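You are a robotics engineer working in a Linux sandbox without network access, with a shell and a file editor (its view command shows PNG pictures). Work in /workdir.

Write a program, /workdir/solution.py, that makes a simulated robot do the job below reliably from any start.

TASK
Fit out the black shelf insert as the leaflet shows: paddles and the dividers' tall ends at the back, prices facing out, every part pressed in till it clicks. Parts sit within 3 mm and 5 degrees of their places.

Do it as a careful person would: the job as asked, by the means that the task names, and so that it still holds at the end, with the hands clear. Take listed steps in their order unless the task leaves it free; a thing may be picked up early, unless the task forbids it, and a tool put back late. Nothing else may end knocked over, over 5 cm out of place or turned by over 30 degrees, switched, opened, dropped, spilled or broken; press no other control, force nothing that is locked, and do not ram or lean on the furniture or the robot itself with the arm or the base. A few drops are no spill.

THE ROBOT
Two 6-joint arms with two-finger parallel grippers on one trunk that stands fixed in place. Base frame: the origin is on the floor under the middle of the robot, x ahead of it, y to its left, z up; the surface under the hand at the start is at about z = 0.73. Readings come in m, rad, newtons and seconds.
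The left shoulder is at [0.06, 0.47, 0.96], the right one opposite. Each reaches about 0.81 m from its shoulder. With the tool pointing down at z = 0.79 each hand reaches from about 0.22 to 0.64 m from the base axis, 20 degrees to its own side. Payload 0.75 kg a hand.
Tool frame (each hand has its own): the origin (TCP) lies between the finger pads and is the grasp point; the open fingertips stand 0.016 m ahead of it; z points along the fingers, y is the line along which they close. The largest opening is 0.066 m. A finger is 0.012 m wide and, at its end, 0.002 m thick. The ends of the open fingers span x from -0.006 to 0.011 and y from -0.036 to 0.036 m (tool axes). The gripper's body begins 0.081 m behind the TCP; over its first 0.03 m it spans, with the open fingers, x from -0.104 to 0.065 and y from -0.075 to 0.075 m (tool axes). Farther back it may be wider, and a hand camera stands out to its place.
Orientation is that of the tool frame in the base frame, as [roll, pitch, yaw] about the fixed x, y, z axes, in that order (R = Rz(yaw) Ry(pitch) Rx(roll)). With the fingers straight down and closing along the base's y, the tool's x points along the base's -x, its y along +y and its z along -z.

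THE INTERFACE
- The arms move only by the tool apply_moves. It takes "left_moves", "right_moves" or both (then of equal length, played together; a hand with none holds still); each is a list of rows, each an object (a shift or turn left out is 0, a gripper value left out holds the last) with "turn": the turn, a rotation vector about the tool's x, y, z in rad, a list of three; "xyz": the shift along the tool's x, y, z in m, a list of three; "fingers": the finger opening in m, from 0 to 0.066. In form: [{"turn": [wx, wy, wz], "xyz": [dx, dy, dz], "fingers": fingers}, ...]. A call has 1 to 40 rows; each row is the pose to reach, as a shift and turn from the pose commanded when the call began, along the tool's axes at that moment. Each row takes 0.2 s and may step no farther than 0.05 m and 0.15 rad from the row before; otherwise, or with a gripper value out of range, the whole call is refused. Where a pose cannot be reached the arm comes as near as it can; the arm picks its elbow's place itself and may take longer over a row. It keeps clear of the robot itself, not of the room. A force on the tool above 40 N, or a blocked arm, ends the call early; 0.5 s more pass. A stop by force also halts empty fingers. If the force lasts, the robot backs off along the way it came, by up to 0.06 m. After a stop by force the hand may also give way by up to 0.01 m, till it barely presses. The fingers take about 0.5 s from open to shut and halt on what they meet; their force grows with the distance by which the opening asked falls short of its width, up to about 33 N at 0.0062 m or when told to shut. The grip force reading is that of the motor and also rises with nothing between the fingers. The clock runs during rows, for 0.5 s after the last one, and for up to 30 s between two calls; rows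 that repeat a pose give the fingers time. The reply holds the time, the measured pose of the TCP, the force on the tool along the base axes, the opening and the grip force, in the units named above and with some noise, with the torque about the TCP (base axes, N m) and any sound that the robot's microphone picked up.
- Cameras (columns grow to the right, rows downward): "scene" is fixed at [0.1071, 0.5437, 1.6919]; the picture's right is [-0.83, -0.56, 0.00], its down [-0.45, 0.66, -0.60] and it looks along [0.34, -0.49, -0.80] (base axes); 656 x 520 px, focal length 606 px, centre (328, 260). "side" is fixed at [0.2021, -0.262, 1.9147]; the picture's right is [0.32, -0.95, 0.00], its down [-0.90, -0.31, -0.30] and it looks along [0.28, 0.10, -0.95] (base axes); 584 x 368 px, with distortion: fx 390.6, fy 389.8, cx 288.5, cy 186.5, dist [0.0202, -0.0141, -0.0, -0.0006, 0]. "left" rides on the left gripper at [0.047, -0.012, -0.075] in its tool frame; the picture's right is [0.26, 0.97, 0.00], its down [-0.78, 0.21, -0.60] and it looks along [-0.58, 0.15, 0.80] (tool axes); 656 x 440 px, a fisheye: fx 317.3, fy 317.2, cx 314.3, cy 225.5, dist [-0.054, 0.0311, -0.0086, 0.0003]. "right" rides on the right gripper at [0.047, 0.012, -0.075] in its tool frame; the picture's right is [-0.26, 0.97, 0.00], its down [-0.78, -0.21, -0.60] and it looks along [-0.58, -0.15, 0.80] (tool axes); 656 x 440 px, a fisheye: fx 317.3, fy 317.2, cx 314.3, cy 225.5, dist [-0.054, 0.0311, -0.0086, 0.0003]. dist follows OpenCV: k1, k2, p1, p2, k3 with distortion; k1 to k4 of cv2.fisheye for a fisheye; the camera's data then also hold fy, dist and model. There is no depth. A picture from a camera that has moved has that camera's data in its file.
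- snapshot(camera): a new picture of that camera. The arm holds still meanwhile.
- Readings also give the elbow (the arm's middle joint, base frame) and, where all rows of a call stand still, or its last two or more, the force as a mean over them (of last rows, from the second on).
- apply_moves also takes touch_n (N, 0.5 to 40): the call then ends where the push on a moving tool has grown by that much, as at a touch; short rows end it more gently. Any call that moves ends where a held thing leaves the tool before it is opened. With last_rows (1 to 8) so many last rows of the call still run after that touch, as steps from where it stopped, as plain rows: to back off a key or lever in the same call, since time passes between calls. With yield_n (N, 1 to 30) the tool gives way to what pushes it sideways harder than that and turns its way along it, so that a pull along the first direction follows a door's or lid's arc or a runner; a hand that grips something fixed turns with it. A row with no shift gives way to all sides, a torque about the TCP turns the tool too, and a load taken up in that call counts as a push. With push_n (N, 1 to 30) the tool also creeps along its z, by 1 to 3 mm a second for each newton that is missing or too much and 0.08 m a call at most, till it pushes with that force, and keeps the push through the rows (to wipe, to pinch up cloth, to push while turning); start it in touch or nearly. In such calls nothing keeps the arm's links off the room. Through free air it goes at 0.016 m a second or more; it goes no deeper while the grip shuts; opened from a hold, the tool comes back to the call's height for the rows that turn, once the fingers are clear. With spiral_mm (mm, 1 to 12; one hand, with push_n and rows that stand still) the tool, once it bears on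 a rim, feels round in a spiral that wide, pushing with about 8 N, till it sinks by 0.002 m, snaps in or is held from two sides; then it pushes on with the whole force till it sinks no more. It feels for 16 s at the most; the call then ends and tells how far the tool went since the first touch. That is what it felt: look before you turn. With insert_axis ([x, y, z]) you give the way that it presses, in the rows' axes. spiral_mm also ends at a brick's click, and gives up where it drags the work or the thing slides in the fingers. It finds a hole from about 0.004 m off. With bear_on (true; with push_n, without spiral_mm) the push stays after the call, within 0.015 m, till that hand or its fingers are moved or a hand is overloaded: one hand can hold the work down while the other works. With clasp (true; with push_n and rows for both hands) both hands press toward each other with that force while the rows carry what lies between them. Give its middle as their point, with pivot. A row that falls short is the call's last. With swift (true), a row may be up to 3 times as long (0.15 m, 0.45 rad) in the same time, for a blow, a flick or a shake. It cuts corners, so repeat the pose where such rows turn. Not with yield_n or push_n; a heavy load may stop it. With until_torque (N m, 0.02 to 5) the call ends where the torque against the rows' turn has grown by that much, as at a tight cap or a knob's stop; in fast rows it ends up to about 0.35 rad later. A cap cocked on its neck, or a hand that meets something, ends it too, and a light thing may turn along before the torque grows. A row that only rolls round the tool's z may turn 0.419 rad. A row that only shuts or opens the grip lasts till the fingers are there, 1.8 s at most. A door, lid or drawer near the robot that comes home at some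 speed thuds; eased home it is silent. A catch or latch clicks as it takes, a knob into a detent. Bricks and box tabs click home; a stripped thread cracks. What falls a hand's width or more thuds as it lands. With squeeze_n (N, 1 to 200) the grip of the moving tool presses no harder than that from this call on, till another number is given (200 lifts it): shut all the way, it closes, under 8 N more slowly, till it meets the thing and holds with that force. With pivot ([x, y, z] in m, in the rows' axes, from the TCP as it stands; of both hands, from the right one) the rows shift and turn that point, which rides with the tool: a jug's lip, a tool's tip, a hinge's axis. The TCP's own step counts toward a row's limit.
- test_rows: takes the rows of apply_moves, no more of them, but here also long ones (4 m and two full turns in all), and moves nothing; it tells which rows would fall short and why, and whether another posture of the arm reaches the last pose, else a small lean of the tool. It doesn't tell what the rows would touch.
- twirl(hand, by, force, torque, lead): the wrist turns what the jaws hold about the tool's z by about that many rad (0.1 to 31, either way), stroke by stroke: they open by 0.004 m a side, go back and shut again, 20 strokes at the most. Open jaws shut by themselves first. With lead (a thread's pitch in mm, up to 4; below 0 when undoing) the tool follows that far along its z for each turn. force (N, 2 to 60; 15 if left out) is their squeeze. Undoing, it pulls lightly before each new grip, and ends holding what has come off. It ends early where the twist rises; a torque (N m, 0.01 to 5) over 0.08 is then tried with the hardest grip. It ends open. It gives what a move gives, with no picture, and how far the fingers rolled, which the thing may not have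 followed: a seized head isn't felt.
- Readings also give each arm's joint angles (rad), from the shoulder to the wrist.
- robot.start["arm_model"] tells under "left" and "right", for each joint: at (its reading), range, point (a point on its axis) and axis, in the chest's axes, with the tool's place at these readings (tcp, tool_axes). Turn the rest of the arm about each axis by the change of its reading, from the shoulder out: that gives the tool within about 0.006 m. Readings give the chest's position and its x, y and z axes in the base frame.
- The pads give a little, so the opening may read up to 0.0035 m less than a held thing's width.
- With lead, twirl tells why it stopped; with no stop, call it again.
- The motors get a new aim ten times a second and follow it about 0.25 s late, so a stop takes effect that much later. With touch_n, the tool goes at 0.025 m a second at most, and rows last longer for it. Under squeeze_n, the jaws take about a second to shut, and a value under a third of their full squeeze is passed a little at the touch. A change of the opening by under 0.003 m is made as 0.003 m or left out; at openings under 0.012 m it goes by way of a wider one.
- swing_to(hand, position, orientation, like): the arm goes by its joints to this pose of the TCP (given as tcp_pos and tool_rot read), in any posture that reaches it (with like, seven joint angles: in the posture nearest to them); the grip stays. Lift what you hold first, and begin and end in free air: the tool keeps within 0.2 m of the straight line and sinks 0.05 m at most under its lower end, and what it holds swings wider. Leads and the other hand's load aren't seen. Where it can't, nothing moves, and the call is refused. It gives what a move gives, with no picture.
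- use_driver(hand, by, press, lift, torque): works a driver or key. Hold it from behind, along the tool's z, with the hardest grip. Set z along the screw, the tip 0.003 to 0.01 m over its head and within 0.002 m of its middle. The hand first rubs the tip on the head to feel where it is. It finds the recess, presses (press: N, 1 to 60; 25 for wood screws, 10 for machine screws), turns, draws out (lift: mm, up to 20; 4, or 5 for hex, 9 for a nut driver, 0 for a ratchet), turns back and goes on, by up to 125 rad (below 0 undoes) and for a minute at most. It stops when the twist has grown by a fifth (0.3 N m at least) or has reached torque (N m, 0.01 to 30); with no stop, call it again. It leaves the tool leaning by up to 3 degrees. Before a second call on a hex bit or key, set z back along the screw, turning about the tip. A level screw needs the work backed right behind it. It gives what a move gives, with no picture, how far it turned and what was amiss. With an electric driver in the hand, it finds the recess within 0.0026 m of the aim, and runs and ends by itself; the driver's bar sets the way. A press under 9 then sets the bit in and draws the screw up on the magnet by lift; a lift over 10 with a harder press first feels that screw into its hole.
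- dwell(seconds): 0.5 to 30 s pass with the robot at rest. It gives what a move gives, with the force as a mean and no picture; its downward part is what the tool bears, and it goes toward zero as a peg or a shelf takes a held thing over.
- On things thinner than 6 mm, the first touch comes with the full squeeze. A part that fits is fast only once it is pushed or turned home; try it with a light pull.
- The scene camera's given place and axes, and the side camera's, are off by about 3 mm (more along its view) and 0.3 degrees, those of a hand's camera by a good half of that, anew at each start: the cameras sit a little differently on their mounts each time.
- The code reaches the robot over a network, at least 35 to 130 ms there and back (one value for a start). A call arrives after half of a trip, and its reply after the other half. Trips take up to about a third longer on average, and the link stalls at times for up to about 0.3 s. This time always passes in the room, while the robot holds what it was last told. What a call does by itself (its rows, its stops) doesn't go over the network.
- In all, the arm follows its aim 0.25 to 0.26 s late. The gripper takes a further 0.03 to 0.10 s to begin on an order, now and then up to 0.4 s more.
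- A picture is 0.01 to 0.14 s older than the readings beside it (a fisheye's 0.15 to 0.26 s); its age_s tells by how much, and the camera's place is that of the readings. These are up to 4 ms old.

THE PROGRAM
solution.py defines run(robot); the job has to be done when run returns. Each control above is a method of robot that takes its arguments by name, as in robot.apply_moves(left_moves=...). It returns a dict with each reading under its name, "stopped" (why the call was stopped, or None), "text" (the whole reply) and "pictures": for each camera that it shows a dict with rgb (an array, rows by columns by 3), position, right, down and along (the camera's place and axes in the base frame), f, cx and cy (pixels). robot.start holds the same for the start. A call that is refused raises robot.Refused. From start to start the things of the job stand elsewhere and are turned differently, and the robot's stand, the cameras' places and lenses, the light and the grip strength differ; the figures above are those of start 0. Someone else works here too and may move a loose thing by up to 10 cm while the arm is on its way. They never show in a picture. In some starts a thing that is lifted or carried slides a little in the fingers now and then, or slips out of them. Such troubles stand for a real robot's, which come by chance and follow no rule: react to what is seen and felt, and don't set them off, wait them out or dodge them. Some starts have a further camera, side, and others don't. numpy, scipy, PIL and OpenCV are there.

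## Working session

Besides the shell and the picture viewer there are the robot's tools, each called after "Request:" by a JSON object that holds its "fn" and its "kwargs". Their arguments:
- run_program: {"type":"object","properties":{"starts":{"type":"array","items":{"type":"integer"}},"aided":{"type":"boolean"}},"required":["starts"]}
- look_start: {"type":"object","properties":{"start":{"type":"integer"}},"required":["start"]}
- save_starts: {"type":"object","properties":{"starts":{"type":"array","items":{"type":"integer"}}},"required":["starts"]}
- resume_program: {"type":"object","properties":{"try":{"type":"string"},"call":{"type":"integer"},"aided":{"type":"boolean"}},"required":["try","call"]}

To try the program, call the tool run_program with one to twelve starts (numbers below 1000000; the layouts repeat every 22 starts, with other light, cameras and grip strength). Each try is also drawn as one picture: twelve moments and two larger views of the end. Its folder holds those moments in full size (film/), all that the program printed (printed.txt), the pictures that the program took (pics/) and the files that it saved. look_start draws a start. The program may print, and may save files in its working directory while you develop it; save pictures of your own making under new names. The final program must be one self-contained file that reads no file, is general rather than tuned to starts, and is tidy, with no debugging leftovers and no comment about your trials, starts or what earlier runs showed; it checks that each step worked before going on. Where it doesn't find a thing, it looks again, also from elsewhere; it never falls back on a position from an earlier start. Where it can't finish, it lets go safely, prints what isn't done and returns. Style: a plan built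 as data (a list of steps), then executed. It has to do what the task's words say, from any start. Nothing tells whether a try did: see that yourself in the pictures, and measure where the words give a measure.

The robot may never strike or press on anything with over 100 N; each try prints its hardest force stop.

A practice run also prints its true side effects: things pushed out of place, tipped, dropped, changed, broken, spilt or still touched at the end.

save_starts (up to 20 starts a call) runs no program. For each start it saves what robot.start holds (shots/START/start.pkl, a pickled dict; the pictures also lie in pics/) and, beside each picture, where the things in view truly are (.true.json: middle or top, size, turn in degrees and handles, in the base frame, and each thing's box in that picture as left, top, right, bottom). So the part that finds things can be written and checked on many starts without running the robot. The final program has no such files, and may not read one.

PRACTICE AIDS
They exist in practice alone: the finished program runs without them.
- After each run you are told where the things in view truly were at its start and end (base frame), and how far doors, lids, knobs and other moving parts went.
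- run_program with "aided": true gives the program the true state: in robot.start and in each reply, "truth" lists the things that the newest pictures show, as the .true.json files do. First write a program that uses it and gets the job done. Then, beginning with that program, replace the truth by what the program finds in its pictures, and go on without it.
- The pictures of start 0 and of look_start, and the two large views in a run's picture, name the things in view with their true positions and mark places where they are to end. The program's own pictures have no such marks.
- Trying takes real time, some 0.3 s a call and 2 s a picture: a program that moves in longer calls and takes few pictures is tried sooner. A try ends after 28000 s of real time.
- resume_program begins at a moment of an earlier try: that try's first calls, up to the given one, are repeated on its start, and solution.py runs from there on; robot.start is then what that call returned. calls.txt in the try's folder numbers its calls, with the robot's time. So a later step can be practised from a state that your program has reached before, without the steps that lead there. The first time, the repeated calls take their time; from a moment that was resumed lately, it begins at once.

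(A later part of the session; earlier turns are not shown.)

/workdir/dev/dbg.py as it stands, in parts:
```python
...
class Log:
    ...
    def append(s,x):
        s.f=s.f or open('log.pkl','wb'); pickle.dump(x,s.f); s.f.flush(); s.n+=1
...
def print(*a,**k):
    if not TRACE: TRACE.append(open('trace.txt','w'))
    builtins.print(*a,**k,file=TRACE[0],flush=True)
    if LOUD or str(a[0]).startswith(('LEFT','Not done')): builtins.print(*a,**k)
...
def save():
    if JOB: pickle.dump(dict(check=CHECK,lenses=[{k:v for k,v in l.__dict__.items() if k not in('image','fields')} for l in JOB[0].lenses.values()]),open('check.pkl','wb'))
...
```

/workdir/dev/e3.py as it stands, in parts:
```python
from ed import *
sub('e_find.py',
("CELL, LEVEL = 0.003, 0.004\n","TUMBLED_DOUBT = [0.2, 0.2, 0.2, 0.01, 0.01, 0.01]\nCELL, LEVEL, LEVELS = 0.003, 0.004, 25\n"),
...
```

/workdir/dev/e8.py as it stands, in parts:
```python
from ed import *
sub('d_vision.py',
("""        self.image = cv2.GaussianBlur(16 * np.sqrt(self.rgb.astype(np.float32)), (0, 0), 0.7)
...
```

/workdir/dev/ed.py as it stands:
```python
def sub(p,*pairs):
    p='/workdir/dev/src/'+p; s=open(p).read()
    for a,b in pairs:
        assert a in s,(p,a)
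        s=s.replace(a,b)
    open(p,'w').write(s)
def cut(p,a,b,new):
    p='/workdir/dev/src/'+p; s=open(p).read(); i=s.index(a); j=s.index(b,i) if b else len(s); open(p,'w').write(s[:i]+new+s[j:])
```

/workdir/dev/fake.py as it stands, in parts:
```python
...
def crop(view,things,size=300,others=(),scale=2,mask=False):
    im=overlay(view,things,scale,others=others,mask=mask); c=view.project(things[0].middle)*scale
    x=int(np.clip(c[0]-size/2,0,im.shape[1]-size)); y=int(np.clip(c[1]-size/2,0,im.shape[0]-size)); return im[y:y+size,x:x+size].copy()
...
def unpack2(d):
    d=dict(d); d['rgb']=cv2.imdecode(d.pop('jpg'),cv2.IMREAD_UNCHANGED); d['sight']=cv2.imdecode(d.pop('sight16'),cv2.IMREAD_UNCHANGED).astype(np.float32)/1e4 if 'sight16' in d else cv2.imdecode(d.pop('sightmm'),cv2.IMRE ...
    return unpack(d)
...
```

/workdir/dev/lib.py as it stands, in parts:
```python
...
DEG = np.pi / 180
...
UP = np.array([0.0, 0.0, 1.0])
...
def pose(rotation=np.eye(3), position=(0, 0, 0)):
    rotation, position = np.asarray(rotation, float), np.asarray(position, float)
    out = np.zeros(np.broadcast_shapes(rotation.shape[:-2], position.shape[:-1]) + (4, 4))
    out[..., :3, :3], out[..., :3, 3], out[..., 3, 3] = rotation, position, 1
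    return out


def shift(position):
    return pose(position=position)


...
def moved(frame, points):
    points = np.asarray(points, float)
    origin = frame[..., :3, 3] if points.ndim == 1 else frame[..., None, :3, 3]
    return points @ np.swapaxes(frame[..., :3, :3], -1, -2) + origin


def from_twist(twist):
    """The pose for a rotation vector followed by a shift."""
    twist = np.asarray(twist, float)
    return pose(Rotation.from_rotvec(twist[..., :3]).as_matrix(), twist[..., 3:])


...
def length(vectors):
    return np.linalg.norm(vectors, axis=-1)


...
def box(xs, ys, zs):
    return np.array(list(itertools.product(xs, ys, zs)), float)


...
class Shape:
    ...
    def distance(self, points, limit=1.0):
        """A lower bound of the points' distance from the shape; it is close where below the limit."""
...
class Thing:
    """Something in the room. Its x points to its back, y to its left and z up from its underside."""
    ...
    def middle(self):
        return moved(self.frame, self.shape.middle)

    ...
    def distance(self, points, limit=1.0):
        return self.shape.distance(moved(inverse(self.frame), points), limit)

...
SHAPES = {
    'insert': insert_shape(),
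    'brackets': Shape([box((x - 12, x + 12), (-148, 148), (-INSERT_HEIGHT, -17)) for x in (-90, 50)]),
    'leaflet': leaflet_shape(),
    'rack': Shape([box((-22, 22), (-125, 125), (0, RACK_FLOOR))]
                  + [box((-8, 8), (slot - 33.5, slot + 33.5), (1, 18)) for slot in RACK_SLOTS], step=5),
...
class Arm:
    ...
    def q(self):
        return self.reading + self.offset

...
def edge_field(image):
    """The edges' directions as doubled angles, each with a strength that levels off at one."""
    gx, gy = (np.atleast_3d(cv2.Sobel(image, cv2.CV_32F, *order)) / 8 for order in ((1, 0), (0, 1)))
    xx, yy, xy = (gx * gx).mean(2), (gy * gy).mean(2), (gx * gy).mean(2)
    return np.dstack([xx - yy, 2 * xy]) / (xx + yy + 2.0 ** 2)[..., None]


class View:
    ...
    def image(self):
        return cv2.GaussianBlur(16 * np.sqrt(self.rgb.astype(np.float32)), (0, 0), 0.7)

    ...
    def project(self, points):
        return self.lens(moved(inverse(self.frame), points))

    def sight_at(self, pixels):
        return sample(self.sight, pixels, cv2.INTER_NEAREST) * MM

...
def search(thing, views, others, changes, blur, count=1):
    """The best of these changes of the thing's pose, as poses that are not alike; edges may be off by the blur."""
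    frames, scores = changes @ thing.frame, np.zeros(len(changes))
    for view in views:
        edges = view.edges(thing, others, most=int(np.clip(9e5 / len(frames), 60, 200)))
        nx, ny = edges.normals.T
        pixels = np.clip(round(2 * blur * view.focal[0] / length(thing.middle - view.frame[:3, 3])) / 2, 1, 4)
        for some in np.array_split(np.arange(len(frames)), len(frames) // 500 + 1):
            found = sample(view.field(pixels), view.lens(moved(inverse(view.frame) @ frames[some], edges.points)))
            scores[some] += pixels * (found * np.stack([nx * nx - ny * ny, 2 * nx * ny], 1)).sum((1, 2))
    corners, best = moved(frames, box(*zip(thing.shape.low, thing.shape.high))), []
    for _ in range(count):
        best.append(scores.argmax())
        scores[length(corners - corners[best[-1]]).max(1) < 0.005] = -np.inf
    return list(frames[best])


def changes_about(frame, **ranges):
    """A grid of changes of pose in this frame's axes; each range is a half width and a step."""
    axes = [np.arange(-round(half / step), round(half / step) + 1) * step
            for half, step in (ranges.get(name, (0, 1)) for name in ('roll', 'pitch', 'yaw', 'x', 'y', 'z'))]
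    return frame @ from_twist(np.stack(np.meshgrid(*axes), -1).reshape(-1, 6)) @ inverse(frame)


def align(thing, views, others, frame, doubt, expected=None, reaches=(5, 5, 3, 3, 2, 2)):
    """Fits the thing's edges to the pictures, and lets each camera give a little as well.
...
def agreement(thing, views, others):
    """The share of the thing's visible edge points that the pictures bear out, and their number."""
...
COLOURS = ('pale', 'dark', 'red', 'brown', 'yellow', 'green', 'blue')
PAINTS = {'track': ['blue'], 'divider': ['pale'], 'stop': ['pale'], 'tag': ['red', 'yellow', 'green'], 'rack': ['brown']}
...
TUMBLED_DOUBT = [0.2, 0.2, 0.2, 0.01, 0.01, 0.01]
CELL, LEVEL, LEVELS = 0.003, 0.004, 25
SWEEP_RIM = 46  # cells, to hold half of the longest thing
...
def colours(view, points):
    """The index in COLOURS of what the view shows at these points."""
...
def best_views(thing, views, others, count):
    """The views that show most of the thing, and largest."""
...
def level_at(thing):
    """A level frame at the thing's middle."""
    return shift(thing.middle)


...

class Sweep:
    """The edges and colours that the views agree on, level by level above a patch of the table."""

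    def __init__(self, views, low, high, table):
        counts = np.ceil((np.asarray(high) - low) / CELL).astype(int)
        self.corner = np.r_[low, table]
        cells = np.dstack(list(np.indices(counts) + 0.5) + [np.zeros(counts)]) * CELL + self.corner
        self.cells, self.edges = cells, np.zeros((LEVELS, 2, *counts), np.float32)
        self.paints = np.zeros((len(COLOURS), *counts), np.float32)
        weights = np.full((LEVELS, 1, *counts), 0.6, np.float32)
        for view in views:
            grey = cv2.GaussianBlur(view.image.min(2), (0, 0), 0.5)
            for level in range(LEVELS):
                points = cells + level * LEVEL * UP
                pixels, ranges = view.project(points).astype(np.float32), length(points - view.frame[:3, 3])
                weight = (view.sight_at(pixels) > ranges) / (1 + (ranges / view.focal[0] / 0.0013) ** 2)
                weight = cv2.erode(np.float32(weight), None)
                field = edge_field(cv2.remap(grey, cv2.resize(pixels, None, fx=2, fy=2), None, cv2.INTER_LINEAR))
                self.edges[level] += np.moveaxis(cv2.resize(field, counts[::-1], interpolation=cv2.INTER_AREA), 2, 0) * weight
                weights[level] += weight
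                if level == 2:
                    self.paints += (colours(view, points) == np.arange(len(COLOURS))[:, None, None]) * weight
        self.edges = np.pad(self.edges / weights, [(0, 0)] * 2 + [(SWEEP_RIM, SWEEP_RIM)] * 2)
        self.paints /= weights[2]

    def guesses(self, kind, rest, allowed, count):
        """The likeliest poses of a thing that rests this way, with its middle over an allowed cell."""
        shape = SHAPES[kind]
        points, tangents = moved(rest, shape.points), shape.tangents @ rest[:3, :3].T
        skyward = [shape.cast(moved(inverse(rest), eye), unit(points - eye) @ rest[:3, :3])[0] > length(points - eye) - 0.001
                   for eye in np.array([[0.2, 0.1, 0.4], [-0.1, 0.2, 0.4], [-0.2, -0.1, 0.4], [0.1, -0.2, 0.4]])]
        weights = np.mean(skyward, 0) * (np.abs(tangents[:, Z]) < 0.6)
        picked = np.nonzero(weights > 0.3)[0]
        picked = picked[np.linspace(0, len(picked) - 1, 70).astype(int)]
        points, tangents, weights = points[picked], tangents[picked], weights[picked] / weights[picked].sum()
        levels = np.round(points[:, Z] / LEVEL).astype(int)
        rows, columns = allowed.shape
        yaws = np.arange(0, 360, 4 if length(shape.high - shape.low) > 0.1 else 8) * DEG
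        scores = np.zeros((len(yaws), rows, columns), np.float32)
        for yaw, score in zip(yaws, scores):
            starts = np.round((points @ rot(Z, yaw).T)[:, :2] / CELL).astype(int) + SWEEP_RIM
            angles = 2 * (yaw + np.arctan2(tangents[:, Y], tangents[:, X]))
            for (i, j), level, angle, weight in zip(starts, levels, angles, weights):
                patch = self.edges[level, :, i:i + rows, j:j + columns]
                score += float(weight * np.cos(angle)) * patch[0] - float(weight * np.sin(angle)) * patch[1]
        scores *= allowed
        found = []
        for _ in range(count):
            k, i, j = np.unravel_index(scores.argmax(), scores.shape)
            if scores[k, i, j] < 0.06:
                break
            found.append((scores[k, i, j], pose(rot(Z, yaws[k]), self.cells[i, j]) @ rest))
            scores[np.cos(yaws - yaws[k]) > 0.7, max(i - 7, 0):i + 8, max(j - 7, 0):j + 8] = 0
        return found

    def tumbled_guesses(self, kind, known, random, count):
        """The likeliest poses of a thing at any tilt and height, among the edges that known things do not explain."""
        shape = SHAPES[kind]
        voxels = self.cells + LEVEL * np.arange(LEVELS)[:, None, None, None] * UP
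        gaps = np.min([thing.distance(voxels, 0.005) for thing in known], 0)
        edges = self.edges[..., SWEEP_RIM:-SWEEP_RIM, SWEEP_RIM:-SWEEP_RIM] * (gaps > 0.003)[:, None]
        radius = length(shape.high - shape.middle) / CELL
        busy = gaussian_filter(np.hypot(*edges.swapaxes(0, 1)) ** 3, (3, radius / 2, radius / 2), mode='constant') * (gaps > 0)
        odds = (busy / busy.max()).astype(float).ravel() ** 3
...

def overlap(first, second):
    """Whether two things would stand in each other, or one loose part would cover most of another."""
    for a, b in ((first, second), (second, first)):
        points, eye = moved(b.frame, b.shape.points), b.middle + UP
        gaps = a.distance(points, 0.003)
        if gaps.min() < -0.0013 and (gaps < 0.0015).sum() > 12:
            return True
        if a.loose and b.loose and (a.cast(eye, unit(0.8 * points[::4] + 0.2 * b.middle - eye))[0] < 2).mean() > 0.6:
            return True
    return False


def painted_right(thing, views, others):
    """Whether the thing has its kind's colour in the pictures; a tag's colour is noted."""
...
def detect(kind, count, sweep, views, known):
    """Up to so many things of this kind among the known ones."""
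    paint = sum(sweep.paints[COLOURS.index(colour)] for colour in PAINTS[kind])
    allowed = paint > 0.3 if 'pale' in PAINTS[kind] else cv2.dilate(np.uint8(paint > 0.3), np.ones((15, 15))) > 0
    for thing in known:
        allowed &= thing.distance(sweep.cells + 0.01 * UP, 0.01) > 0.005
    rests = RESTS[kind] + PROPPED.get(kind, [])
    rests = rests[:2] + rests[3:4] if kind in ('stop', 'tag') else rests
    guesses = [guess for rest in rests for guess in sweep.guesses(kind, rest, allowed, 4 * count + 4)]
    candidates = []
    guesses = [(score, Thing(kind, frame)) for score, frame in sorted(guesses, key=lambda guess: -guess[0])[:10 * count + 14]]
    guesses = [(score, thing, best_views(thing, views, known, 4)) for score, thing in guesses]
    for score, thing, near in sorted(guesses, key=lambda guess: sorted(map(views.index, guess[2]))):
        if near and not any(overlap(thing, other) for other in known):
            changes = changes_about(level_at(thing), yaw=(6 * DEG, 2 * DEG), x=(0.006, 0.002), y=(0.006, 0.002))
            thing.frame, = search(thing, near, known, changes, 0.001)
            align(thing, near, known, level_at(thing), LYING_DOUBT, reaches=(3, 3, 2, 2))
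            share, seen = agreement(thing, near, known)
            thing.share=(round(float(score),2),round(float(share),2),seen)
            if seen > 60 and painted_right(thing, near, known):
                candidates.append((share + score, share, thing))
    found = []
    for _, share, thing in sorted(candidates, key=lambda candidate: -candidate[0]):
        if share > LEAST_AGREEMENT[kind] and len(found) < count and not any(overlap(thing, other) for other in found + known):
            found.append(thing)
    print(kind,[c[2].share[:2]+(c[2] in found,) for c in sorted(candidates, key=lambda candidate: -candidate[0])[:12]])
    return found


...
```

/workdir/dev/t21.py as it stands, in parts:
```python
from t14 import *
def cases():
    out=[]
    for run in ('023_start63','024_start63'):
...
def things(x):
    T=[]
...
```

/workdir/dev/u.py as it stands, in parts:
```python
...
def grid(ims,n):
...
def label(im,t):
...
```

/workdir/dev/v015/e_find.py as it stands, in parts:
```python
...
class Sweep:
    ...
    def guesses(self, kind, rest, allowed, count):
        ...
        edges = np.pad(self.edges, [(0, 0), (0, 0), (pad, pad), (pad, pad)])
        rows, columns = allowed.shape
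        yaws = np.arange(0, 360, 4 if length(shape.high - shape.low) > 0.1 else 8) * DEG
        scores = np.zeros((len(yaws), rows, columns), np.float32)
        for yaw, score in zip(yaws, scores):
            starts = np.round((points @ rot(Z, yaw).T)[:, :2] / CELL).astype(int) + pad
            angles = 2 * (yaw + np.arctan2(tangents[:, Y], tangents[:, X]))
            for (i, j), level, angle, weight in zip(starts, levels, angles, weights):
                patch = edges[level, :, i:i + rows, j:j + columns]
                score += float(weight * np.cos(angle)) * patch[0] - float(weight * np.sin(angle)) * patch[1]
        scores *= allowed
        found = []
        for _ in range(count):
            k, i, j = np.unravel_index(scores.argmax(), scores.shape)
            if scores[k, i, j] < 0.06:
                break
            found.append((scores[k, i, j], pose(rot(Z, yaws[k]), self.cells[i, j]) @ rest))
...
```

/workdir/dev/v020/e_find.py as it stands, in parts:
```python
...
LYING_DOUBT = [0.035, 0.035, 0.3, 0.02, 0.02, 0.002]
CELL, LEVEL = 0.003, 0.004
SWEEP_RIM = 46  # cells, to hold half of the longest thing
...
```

```bash
cd /workdir/dev; cat > e4.py <<'E'
from ed import *
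cut('e_find.py',"class Sweep:","    def guesses(",'''class Sweep:
    """The edges that the views agree on, level by level above a patch of the table, but for those of explained things."""

    def __init__(self, views, low, high, table, levels=16, explained=()):
        counts = np.ceil((np.asarray(high) - low) / CELL).astype(int)
        self.views = views
        self.cells = np.dstack(list(np.indices(counts) + 0.5) + [np.zeros(counts)]) * CELL + np.r_[low, table]
        self.edges = np.zeros((levels, 2, *counts), np.float32)
        weights = np.full((levels, 1, *counts), 0.6, np.float32)
        for view in views:
            grey = cv2.GaussianBlur(view.image.min(2), (0, 0), 0.5)
            fresh = np.ones(grey.shape, np.float32)
            for thing in explained:
                for pixel in view.edges(thing, explained, most=3000).pixels:
                    cv2.circle(fresh, pixel.round().astype(int), 4, 0, -1)
            for level in range(levels):
                pixels, weight = self.seen_from(view, level)
                fine = cv2.resize(pixels, None, fx=2, fy=2)
                field = edge_field(cv2.remap(grey, fine, None, cv2.INTER_LINEAR)) * cv2.remap(fresh, fine, None, cv2.INTER_LINEAR)[..., None]
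                self.edges[level] += np.moveaxis(cv2.resize(field, counts[::-1], interpolation=cv2.INTER_AREA), 2, 0) * weight
                weights[level] += weight
        self.edges /= weights

    def seen_from(self, view, level):
        """Where the view shows a level's cells, and how much it counts for each."""
        points = self.cells + level * LEVEL * UP
        pixels, ranges = view.project(points).astype(np.float32), length(points - view.frame[:3, 3])
        return pixels, cv2.erode(np.float32((view.sight_at(pixels) > ranges) / (1 + (ranges / view.focal[0] / 0.0013) ** 2)), None)

    def paint(self, wanted, level):
        """For each cell of a level, the share of the views that show one of these colours there."""
        weights = np.array([self.seen_from(view, level)[1] for view in self.views])
        shown = [np.isin(colours(view, self.cells + level * LEVEL * UP), list(map(COLOURS.index, wanted))) for view in self.views]
        return (weights * shown).sum(0) / (weights.sum(0) + 0.6)

''')
sub('e_find.py',("        rows, columns = allowed.shape\n","        rows, columns = allowed.shape\n        edges = np.pad(self.edges, [(0, 0)] * 2 + [(SWEEP_RIM, SWEEP_RIM)] * 2)\n"),
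("patch = self.edges[level, :, i:i + rows","patch = edges[level, :, i:i + rows"),
("np.round(points[:, Z] / LEVEL).astype(int)\n        rows","np.minimum(np.round(points[:, Z] / LEVEL).astype(int), len(self.edges) - 1)\n        rows"),
("paint = sum(sweep.paints[COLOURS.index(colour)] for colour in PAINTS[kind])","paint = sweep.paint(PAINTS[kind], 2)"),
("CELL, LEVEL, LEVELS = 0.003, 0.004, 25","CELL, LEVEL = 0.003, 0.004"))
cut('e_find.py',"    def tumbled_guesses(","def overlap(",'''    def tumbled_guesses(self, kind, wanted, known, random, count):
        """The likeliest poses of a thing at any tilt and height; random ones are bettered by ever smaller nudges."""
        shape, levels = SHAPES[kind], range(len(self.edges))
        radius = length(shape.high - shape.middle)
        gaps = np.float32([np.min([thing.distance(self.cells + level * LEVEL * UP, 0.005) for thing in known], 0) for level in levels])
        paint = np.minimum([self.paint(wanted, level) for level in levels], 0.6) / 0.6
        edges = self.edges * (gaps > 0.002)[:, None]
        penalty = 0.3 * (gaps < -0.001) + PW * (1 - paint)
        odds = gaussian_filter(np.hypot(edges[:, 0], edges[:, 1]) ** 3 * paint, (3, radius / CELL / 2, radius / CELL / 2), mode='constant')
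        odds = (odds.astype(float) * paint * (gaps > 0)).ravel() ** OE + 1e-30
        level, i, j = np.unravel_index(random.choice(odds.size, NS, p=odds / odds.sum()), gaps.shape)
        frames = pose(np.float32(Rotation.random(len(level), 0).as_matrix()), self.cells[i, j] + np.outer(level, LEVEL * UP))[:, None]
        picked = random.permutation(len(shape.points))[:60]
        points, tangents = shape.points[picked] - shape.middle, shape.tangents[picked]
        for blur, keep in zip(np.geomspace(3, 0.5, 10), np.geomspace(800, 100, 10).astype(int)):
            volume = np.concatenate([gaussian_filter(edges, (0.75 * blur, 0, blur, blur)) * blur, penalty[:, None]], 1)
            volume = np.pad(np.moveaxis(volume, 1, -1), [(1, 1)] * 3 + [(0, 0)])
            volume[0, ..., 2] = 0.3
            scores = np.concatenate([self.score(volume, some, points, tangents) for some in np.array_split(frames, 50)])
            order = np.argsort(-scores.max(1))[:keep]
            best, scores = frames[order, scores[order].argmax(1)], scores[order].max(1)
            nudges = random.normal(size=(keep, 40000 // keep, 6)) * blur * CELL * np.repeat([0.6 / radius, 0.45], 3)
            nudges[:, 0] = 0
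            frames = best[:, None] @ from_twist(nudges.reshape(-1, 6)).reshape(keep, -1, 4, 4)
        return unlike(shape, best @ shift(-shape.middle), scores, 0.008, count)

    def score(self, volume, frames, points, tangents):
        """For each pose, how well a volume's edges run along these points, less the volume's penalty there."""
        index = np.round((moved(frames, points) - self.cells[0, 0])[..., [Z, X, Y]] / [LEVEL, CELL, CELL]).astype(int) + 1
        found = volume.reshape(-1, 3)[np.ravel_multi_index(np.moveaxis(index, -1, 0), volume.shape[:3], mode='clip')]
        tx, ty = np.moveaxis(frames[..., :2, :3] @ tangents.T, -2, 0)
        return (found[..., 0] * (tx * tx - ty * ty) - found[..., 1] * 2 * tx * ty - found[..., 2]).mean(-1)


PW,OE,NS=0.15,2,200000


''')
cut('d_vision.py',"    corners, best = moved(frames, box(","def changes_about",'''    return [frame for _, frame in unlike(thing.shape, frames, scores, 0.005, count)]


def unlike(shape, frames, scores, distance, count):
    """The best scores and their poses, of which no two are within this distance at all corners."""
    corners, left, best = moved(frames, box(*zip(shape.low, shape.high))), np.argsort(-scores), []
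    while len(left) and len(best) < count:
        best.append((scores[left[0]], frames[left[0]]))
        left = left[length(corners[left] - corners[left[0]]).max(1) > distance]
    return best


''')
E
python3 e4.py; python3 mk.py; cat > t22.py <<'E'
from t21 import *
import lib,os
lib.PW,lib.OE,lib.NS=eval(os.environ.get('P','.15,2,200000'))
C=cases(); ims=[]; FOUND={}
fix=np.array([-.0045,.0095,-.001])
for i in map(int,sys.argv[1:]):
    x=C[i]; vs=[unpack2(v) for v in x['views']]; T=things(x); c=x['centre']; kind=x['kind']
    if x.get('truth'):
        T=[t for t in T if not t.loose or any(length(t.middle-q['centre'])<.022 for q in x['truth']) or length((t.middle-c)[:2])>.2 or t.middle[1]<-.2]
    known=[t for t in T if t.kind!='brackets']
    t0=time.time(); sw=Sweep(vs,c[:2]-.2,c[:2]+.2,T[0].frame[2,3]-.022,25,T); t1=time.time()
    G=sw.tumbled_guesses(kind,[x['colour']] if x['colour'] else PAINTS[kind],T,np.random.default_rng(0),16); t2=time.time(); R=[]
    for score,fr in G:
        t=Thing(kind,fr); near=best_views(t,vs,known,4)
        if not near: continue
        t.frame,=search(t,near,known,changes_about(level_at(t),yaw=(6*DEG,2*DEG),x=(.004,.002),y=(.004,.002),z=(.004,.002)),.001)
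        align(t,near,known,level_at(t),TUMBLED_DOUBT,reaches=(5,4,3,3,2,2)); sh,seen=agreement(t,near,known)
        R.append((sh+score,sh,score,seen,painted_right(t,near,known),t,near))
    R.sort(key=lambda r:-r[0]); t=R[0][5]
    tr=sorted([(round(1e3*length(q['centre']+fix-t.middle)),q['tilt']) for q in x.get('truth') or [dict(name='stop',centre=[.449,-.017,.749],tilt=0)] if kind in q['name']])
    print(i,kind,'%.0f %.0f %.0f s'%(t1-t0,t2-t1,time.time()-t2),t.middle,round(np.degrees(np.arccos(t.frame[2,2]))),tr[:1],[('%.2f %.2f %d'%r[1:4])+'x'*(not r[4]) for r in R[:6]],flush=True)
    for v in R[0][6][:2]: ims.append(u.label(crop(v,[t],345,known,1.5),str(i)))
u.save('a' if int(sys.argv[1])==0 else 'b',u.grid(ims,4))
E
(OMP_NUM_THREADS=1 python3 t22.py 0 1 2 3 4 & OMP_NUM_THREADS=1 python3 t22.py 5 6 7 8 9 10; wait) | sort -n
```

```text
2254 lines
0 stop 2 6 3 s [0.54  0.052 0.791] 8 [(47, 0)] ['0.39 0.06 651x', '0.38 0.06 210', '0.32 0.06 579x', '0.32 0.06 280', '0.31 0.06 211', '0.30 0.06 563x']
1 tag 1 4 0 s [0.357 0.217 0.737] 74 [(3, 107)] ['0.82 0.17 624']
2 tag 1 4 0 s [0.363 0.413 0.737] 74 [(6, 76)] ['0.85 0.20 499', '0.85 0.20 499']
3 tag 2 6 4 s [0.463 0.037 0.821] 106 [(40, 74)] ['0.32 0.00 426x', '0.28 0.01 558', '0.28 0.00 570x', '0.27 0.00 374x', '0.23 0.00 385', '0.21 0.00 481x']
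4 track 1 5 4 s [ 0.559 -0.19   0.758] 1 [(6, 0)] ['0.81 0.13 874', '0.78 0.11 868', '0.63 0.12 885', '0.58 0.09 921', '0.53 0.10 885', '0.49 0.09 897']
5 divider 2 6 3 s [0.644 0.168 0.746] 71 [(2, 72)] ['0.76 0.18 848', '0.75 0.17 848', '0.72 0.18 856', '0.57 0.18 816', '0.56 0.18 852', '0.57 0.16 815']
6 divider 2 6 3 s [0.427 0.352 0.744] 117 [(5, 117)] ['0.86 0.12 692', '0.66 0.13 746', '0.65 0.10 707', '0.61 0.12 792', '0.61 0.12 789', '0.51 0.11 785']
7 divider 1 6 3 s [0.565 0.128 0.758] 98 [(1, 98)] ['0.80 0.18 862', '0.62 0.13 884', '0.50 0.12 868', '0.49 0.11 867', '0.42 0.11 882', '0.41 0.11 881']
8 stop 2 6 4 s [0.59  0.091 0.765] 99 [(189, 139)] ['0.46 0.08 623', '0.46 0.08 622', '0.35 0.07 555x', '0.35 0.07 751', '0.33 0.07 498x', '0.33 0.07 611']
9 track 2 7 4 s [0.586 0.008 0.78 ] 1 [(2, 0)] ['0.74 0.09 1057', '0.74 0.08 1057', '0.68 0.06 977', '0.64 0.06 1002', '0.52 0.07 1172', '0.49 0.06 942']
10 stop 2 7 5 s [ 0.438 -0.008  0.745] 58 [(7, 0)] ['0.39 0.06 664', '0.36 0.05 414', '0.34 0.05 693x', '0.34 0.05 637', '0.32 0.05 650x', '0.32 0.05 681']
```

```bash
cd /workdir; ls dev dev/src; wc -l dev/src/*.py
```

```text
dev:
an1.pkl
an1.py
an2.py
an3.py
ba.py
base.py
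cal1.pkl
cal2.pkl
cal3.pkl
dbg.py
divider.pkl
e1.py
e2.py
e3.py
e4.py
e5.py
e6.py
e7.py
e8.py
ed.py
fake.py
g1.py
g2.py
gen.py
gen2.py
geo0.pkl
geom.py
grip.pkl
ins.pkl
ins2.pkl
ins3.pkl
l24.pkl
lib.py
m_ins.py
m_ins2.py
m_ins3.py
m_parts.py
mk.py
mkstate.py
o1.txt
o2.txt
p.out
q.pkl
sb.sh
src
st.py
st2.py
st3.py
st4.py
state.py
stop.pkl
t1.py
t10.py
t11.py
t12.py
t13.py
t14.py
t15.py
t16.py
t17.py
t18.py
t19.py
t2.py
t20.py
t21.py
t22.py
t3.py
t4.py
t5.py
t6.py
t7.py
t8.py
t9.py
tab.py
tag.pkl
things1.pkl
things16.pkl
track.pkl
u.py
v.py
v015
v018b
v020
v2.py
v3.py
views.py
x1.py
x2.py
x3.py
x4.py
x5.py
x6.py
x7.py
x8.py
x9.py
xdrop.py
y1.py
y2.py
y3.py

dev/src:
a_core.py
b_shapes.py
c_arm.py
d_vision.py
e_find.py
f_room.py
g_plan.py
h_eyes.py
i_hands.py
j_fit.py
k_job.py
   160 dev/src/a_core.py
   180 dev/src/b_shapes.py
   176 dev/src/c_arm.py
   249 dev/src/d_vision.py
   280 dev/src/e_find.py
   158 dev/src/f_room.py
   256 dev/src/g_plan.py
   277 dev/src/h_eyes.py
   158 dev/src/i_hands.py
   190 dev/src/j_fit.py
   150 dev/src/k_job.py
  2234 total
```

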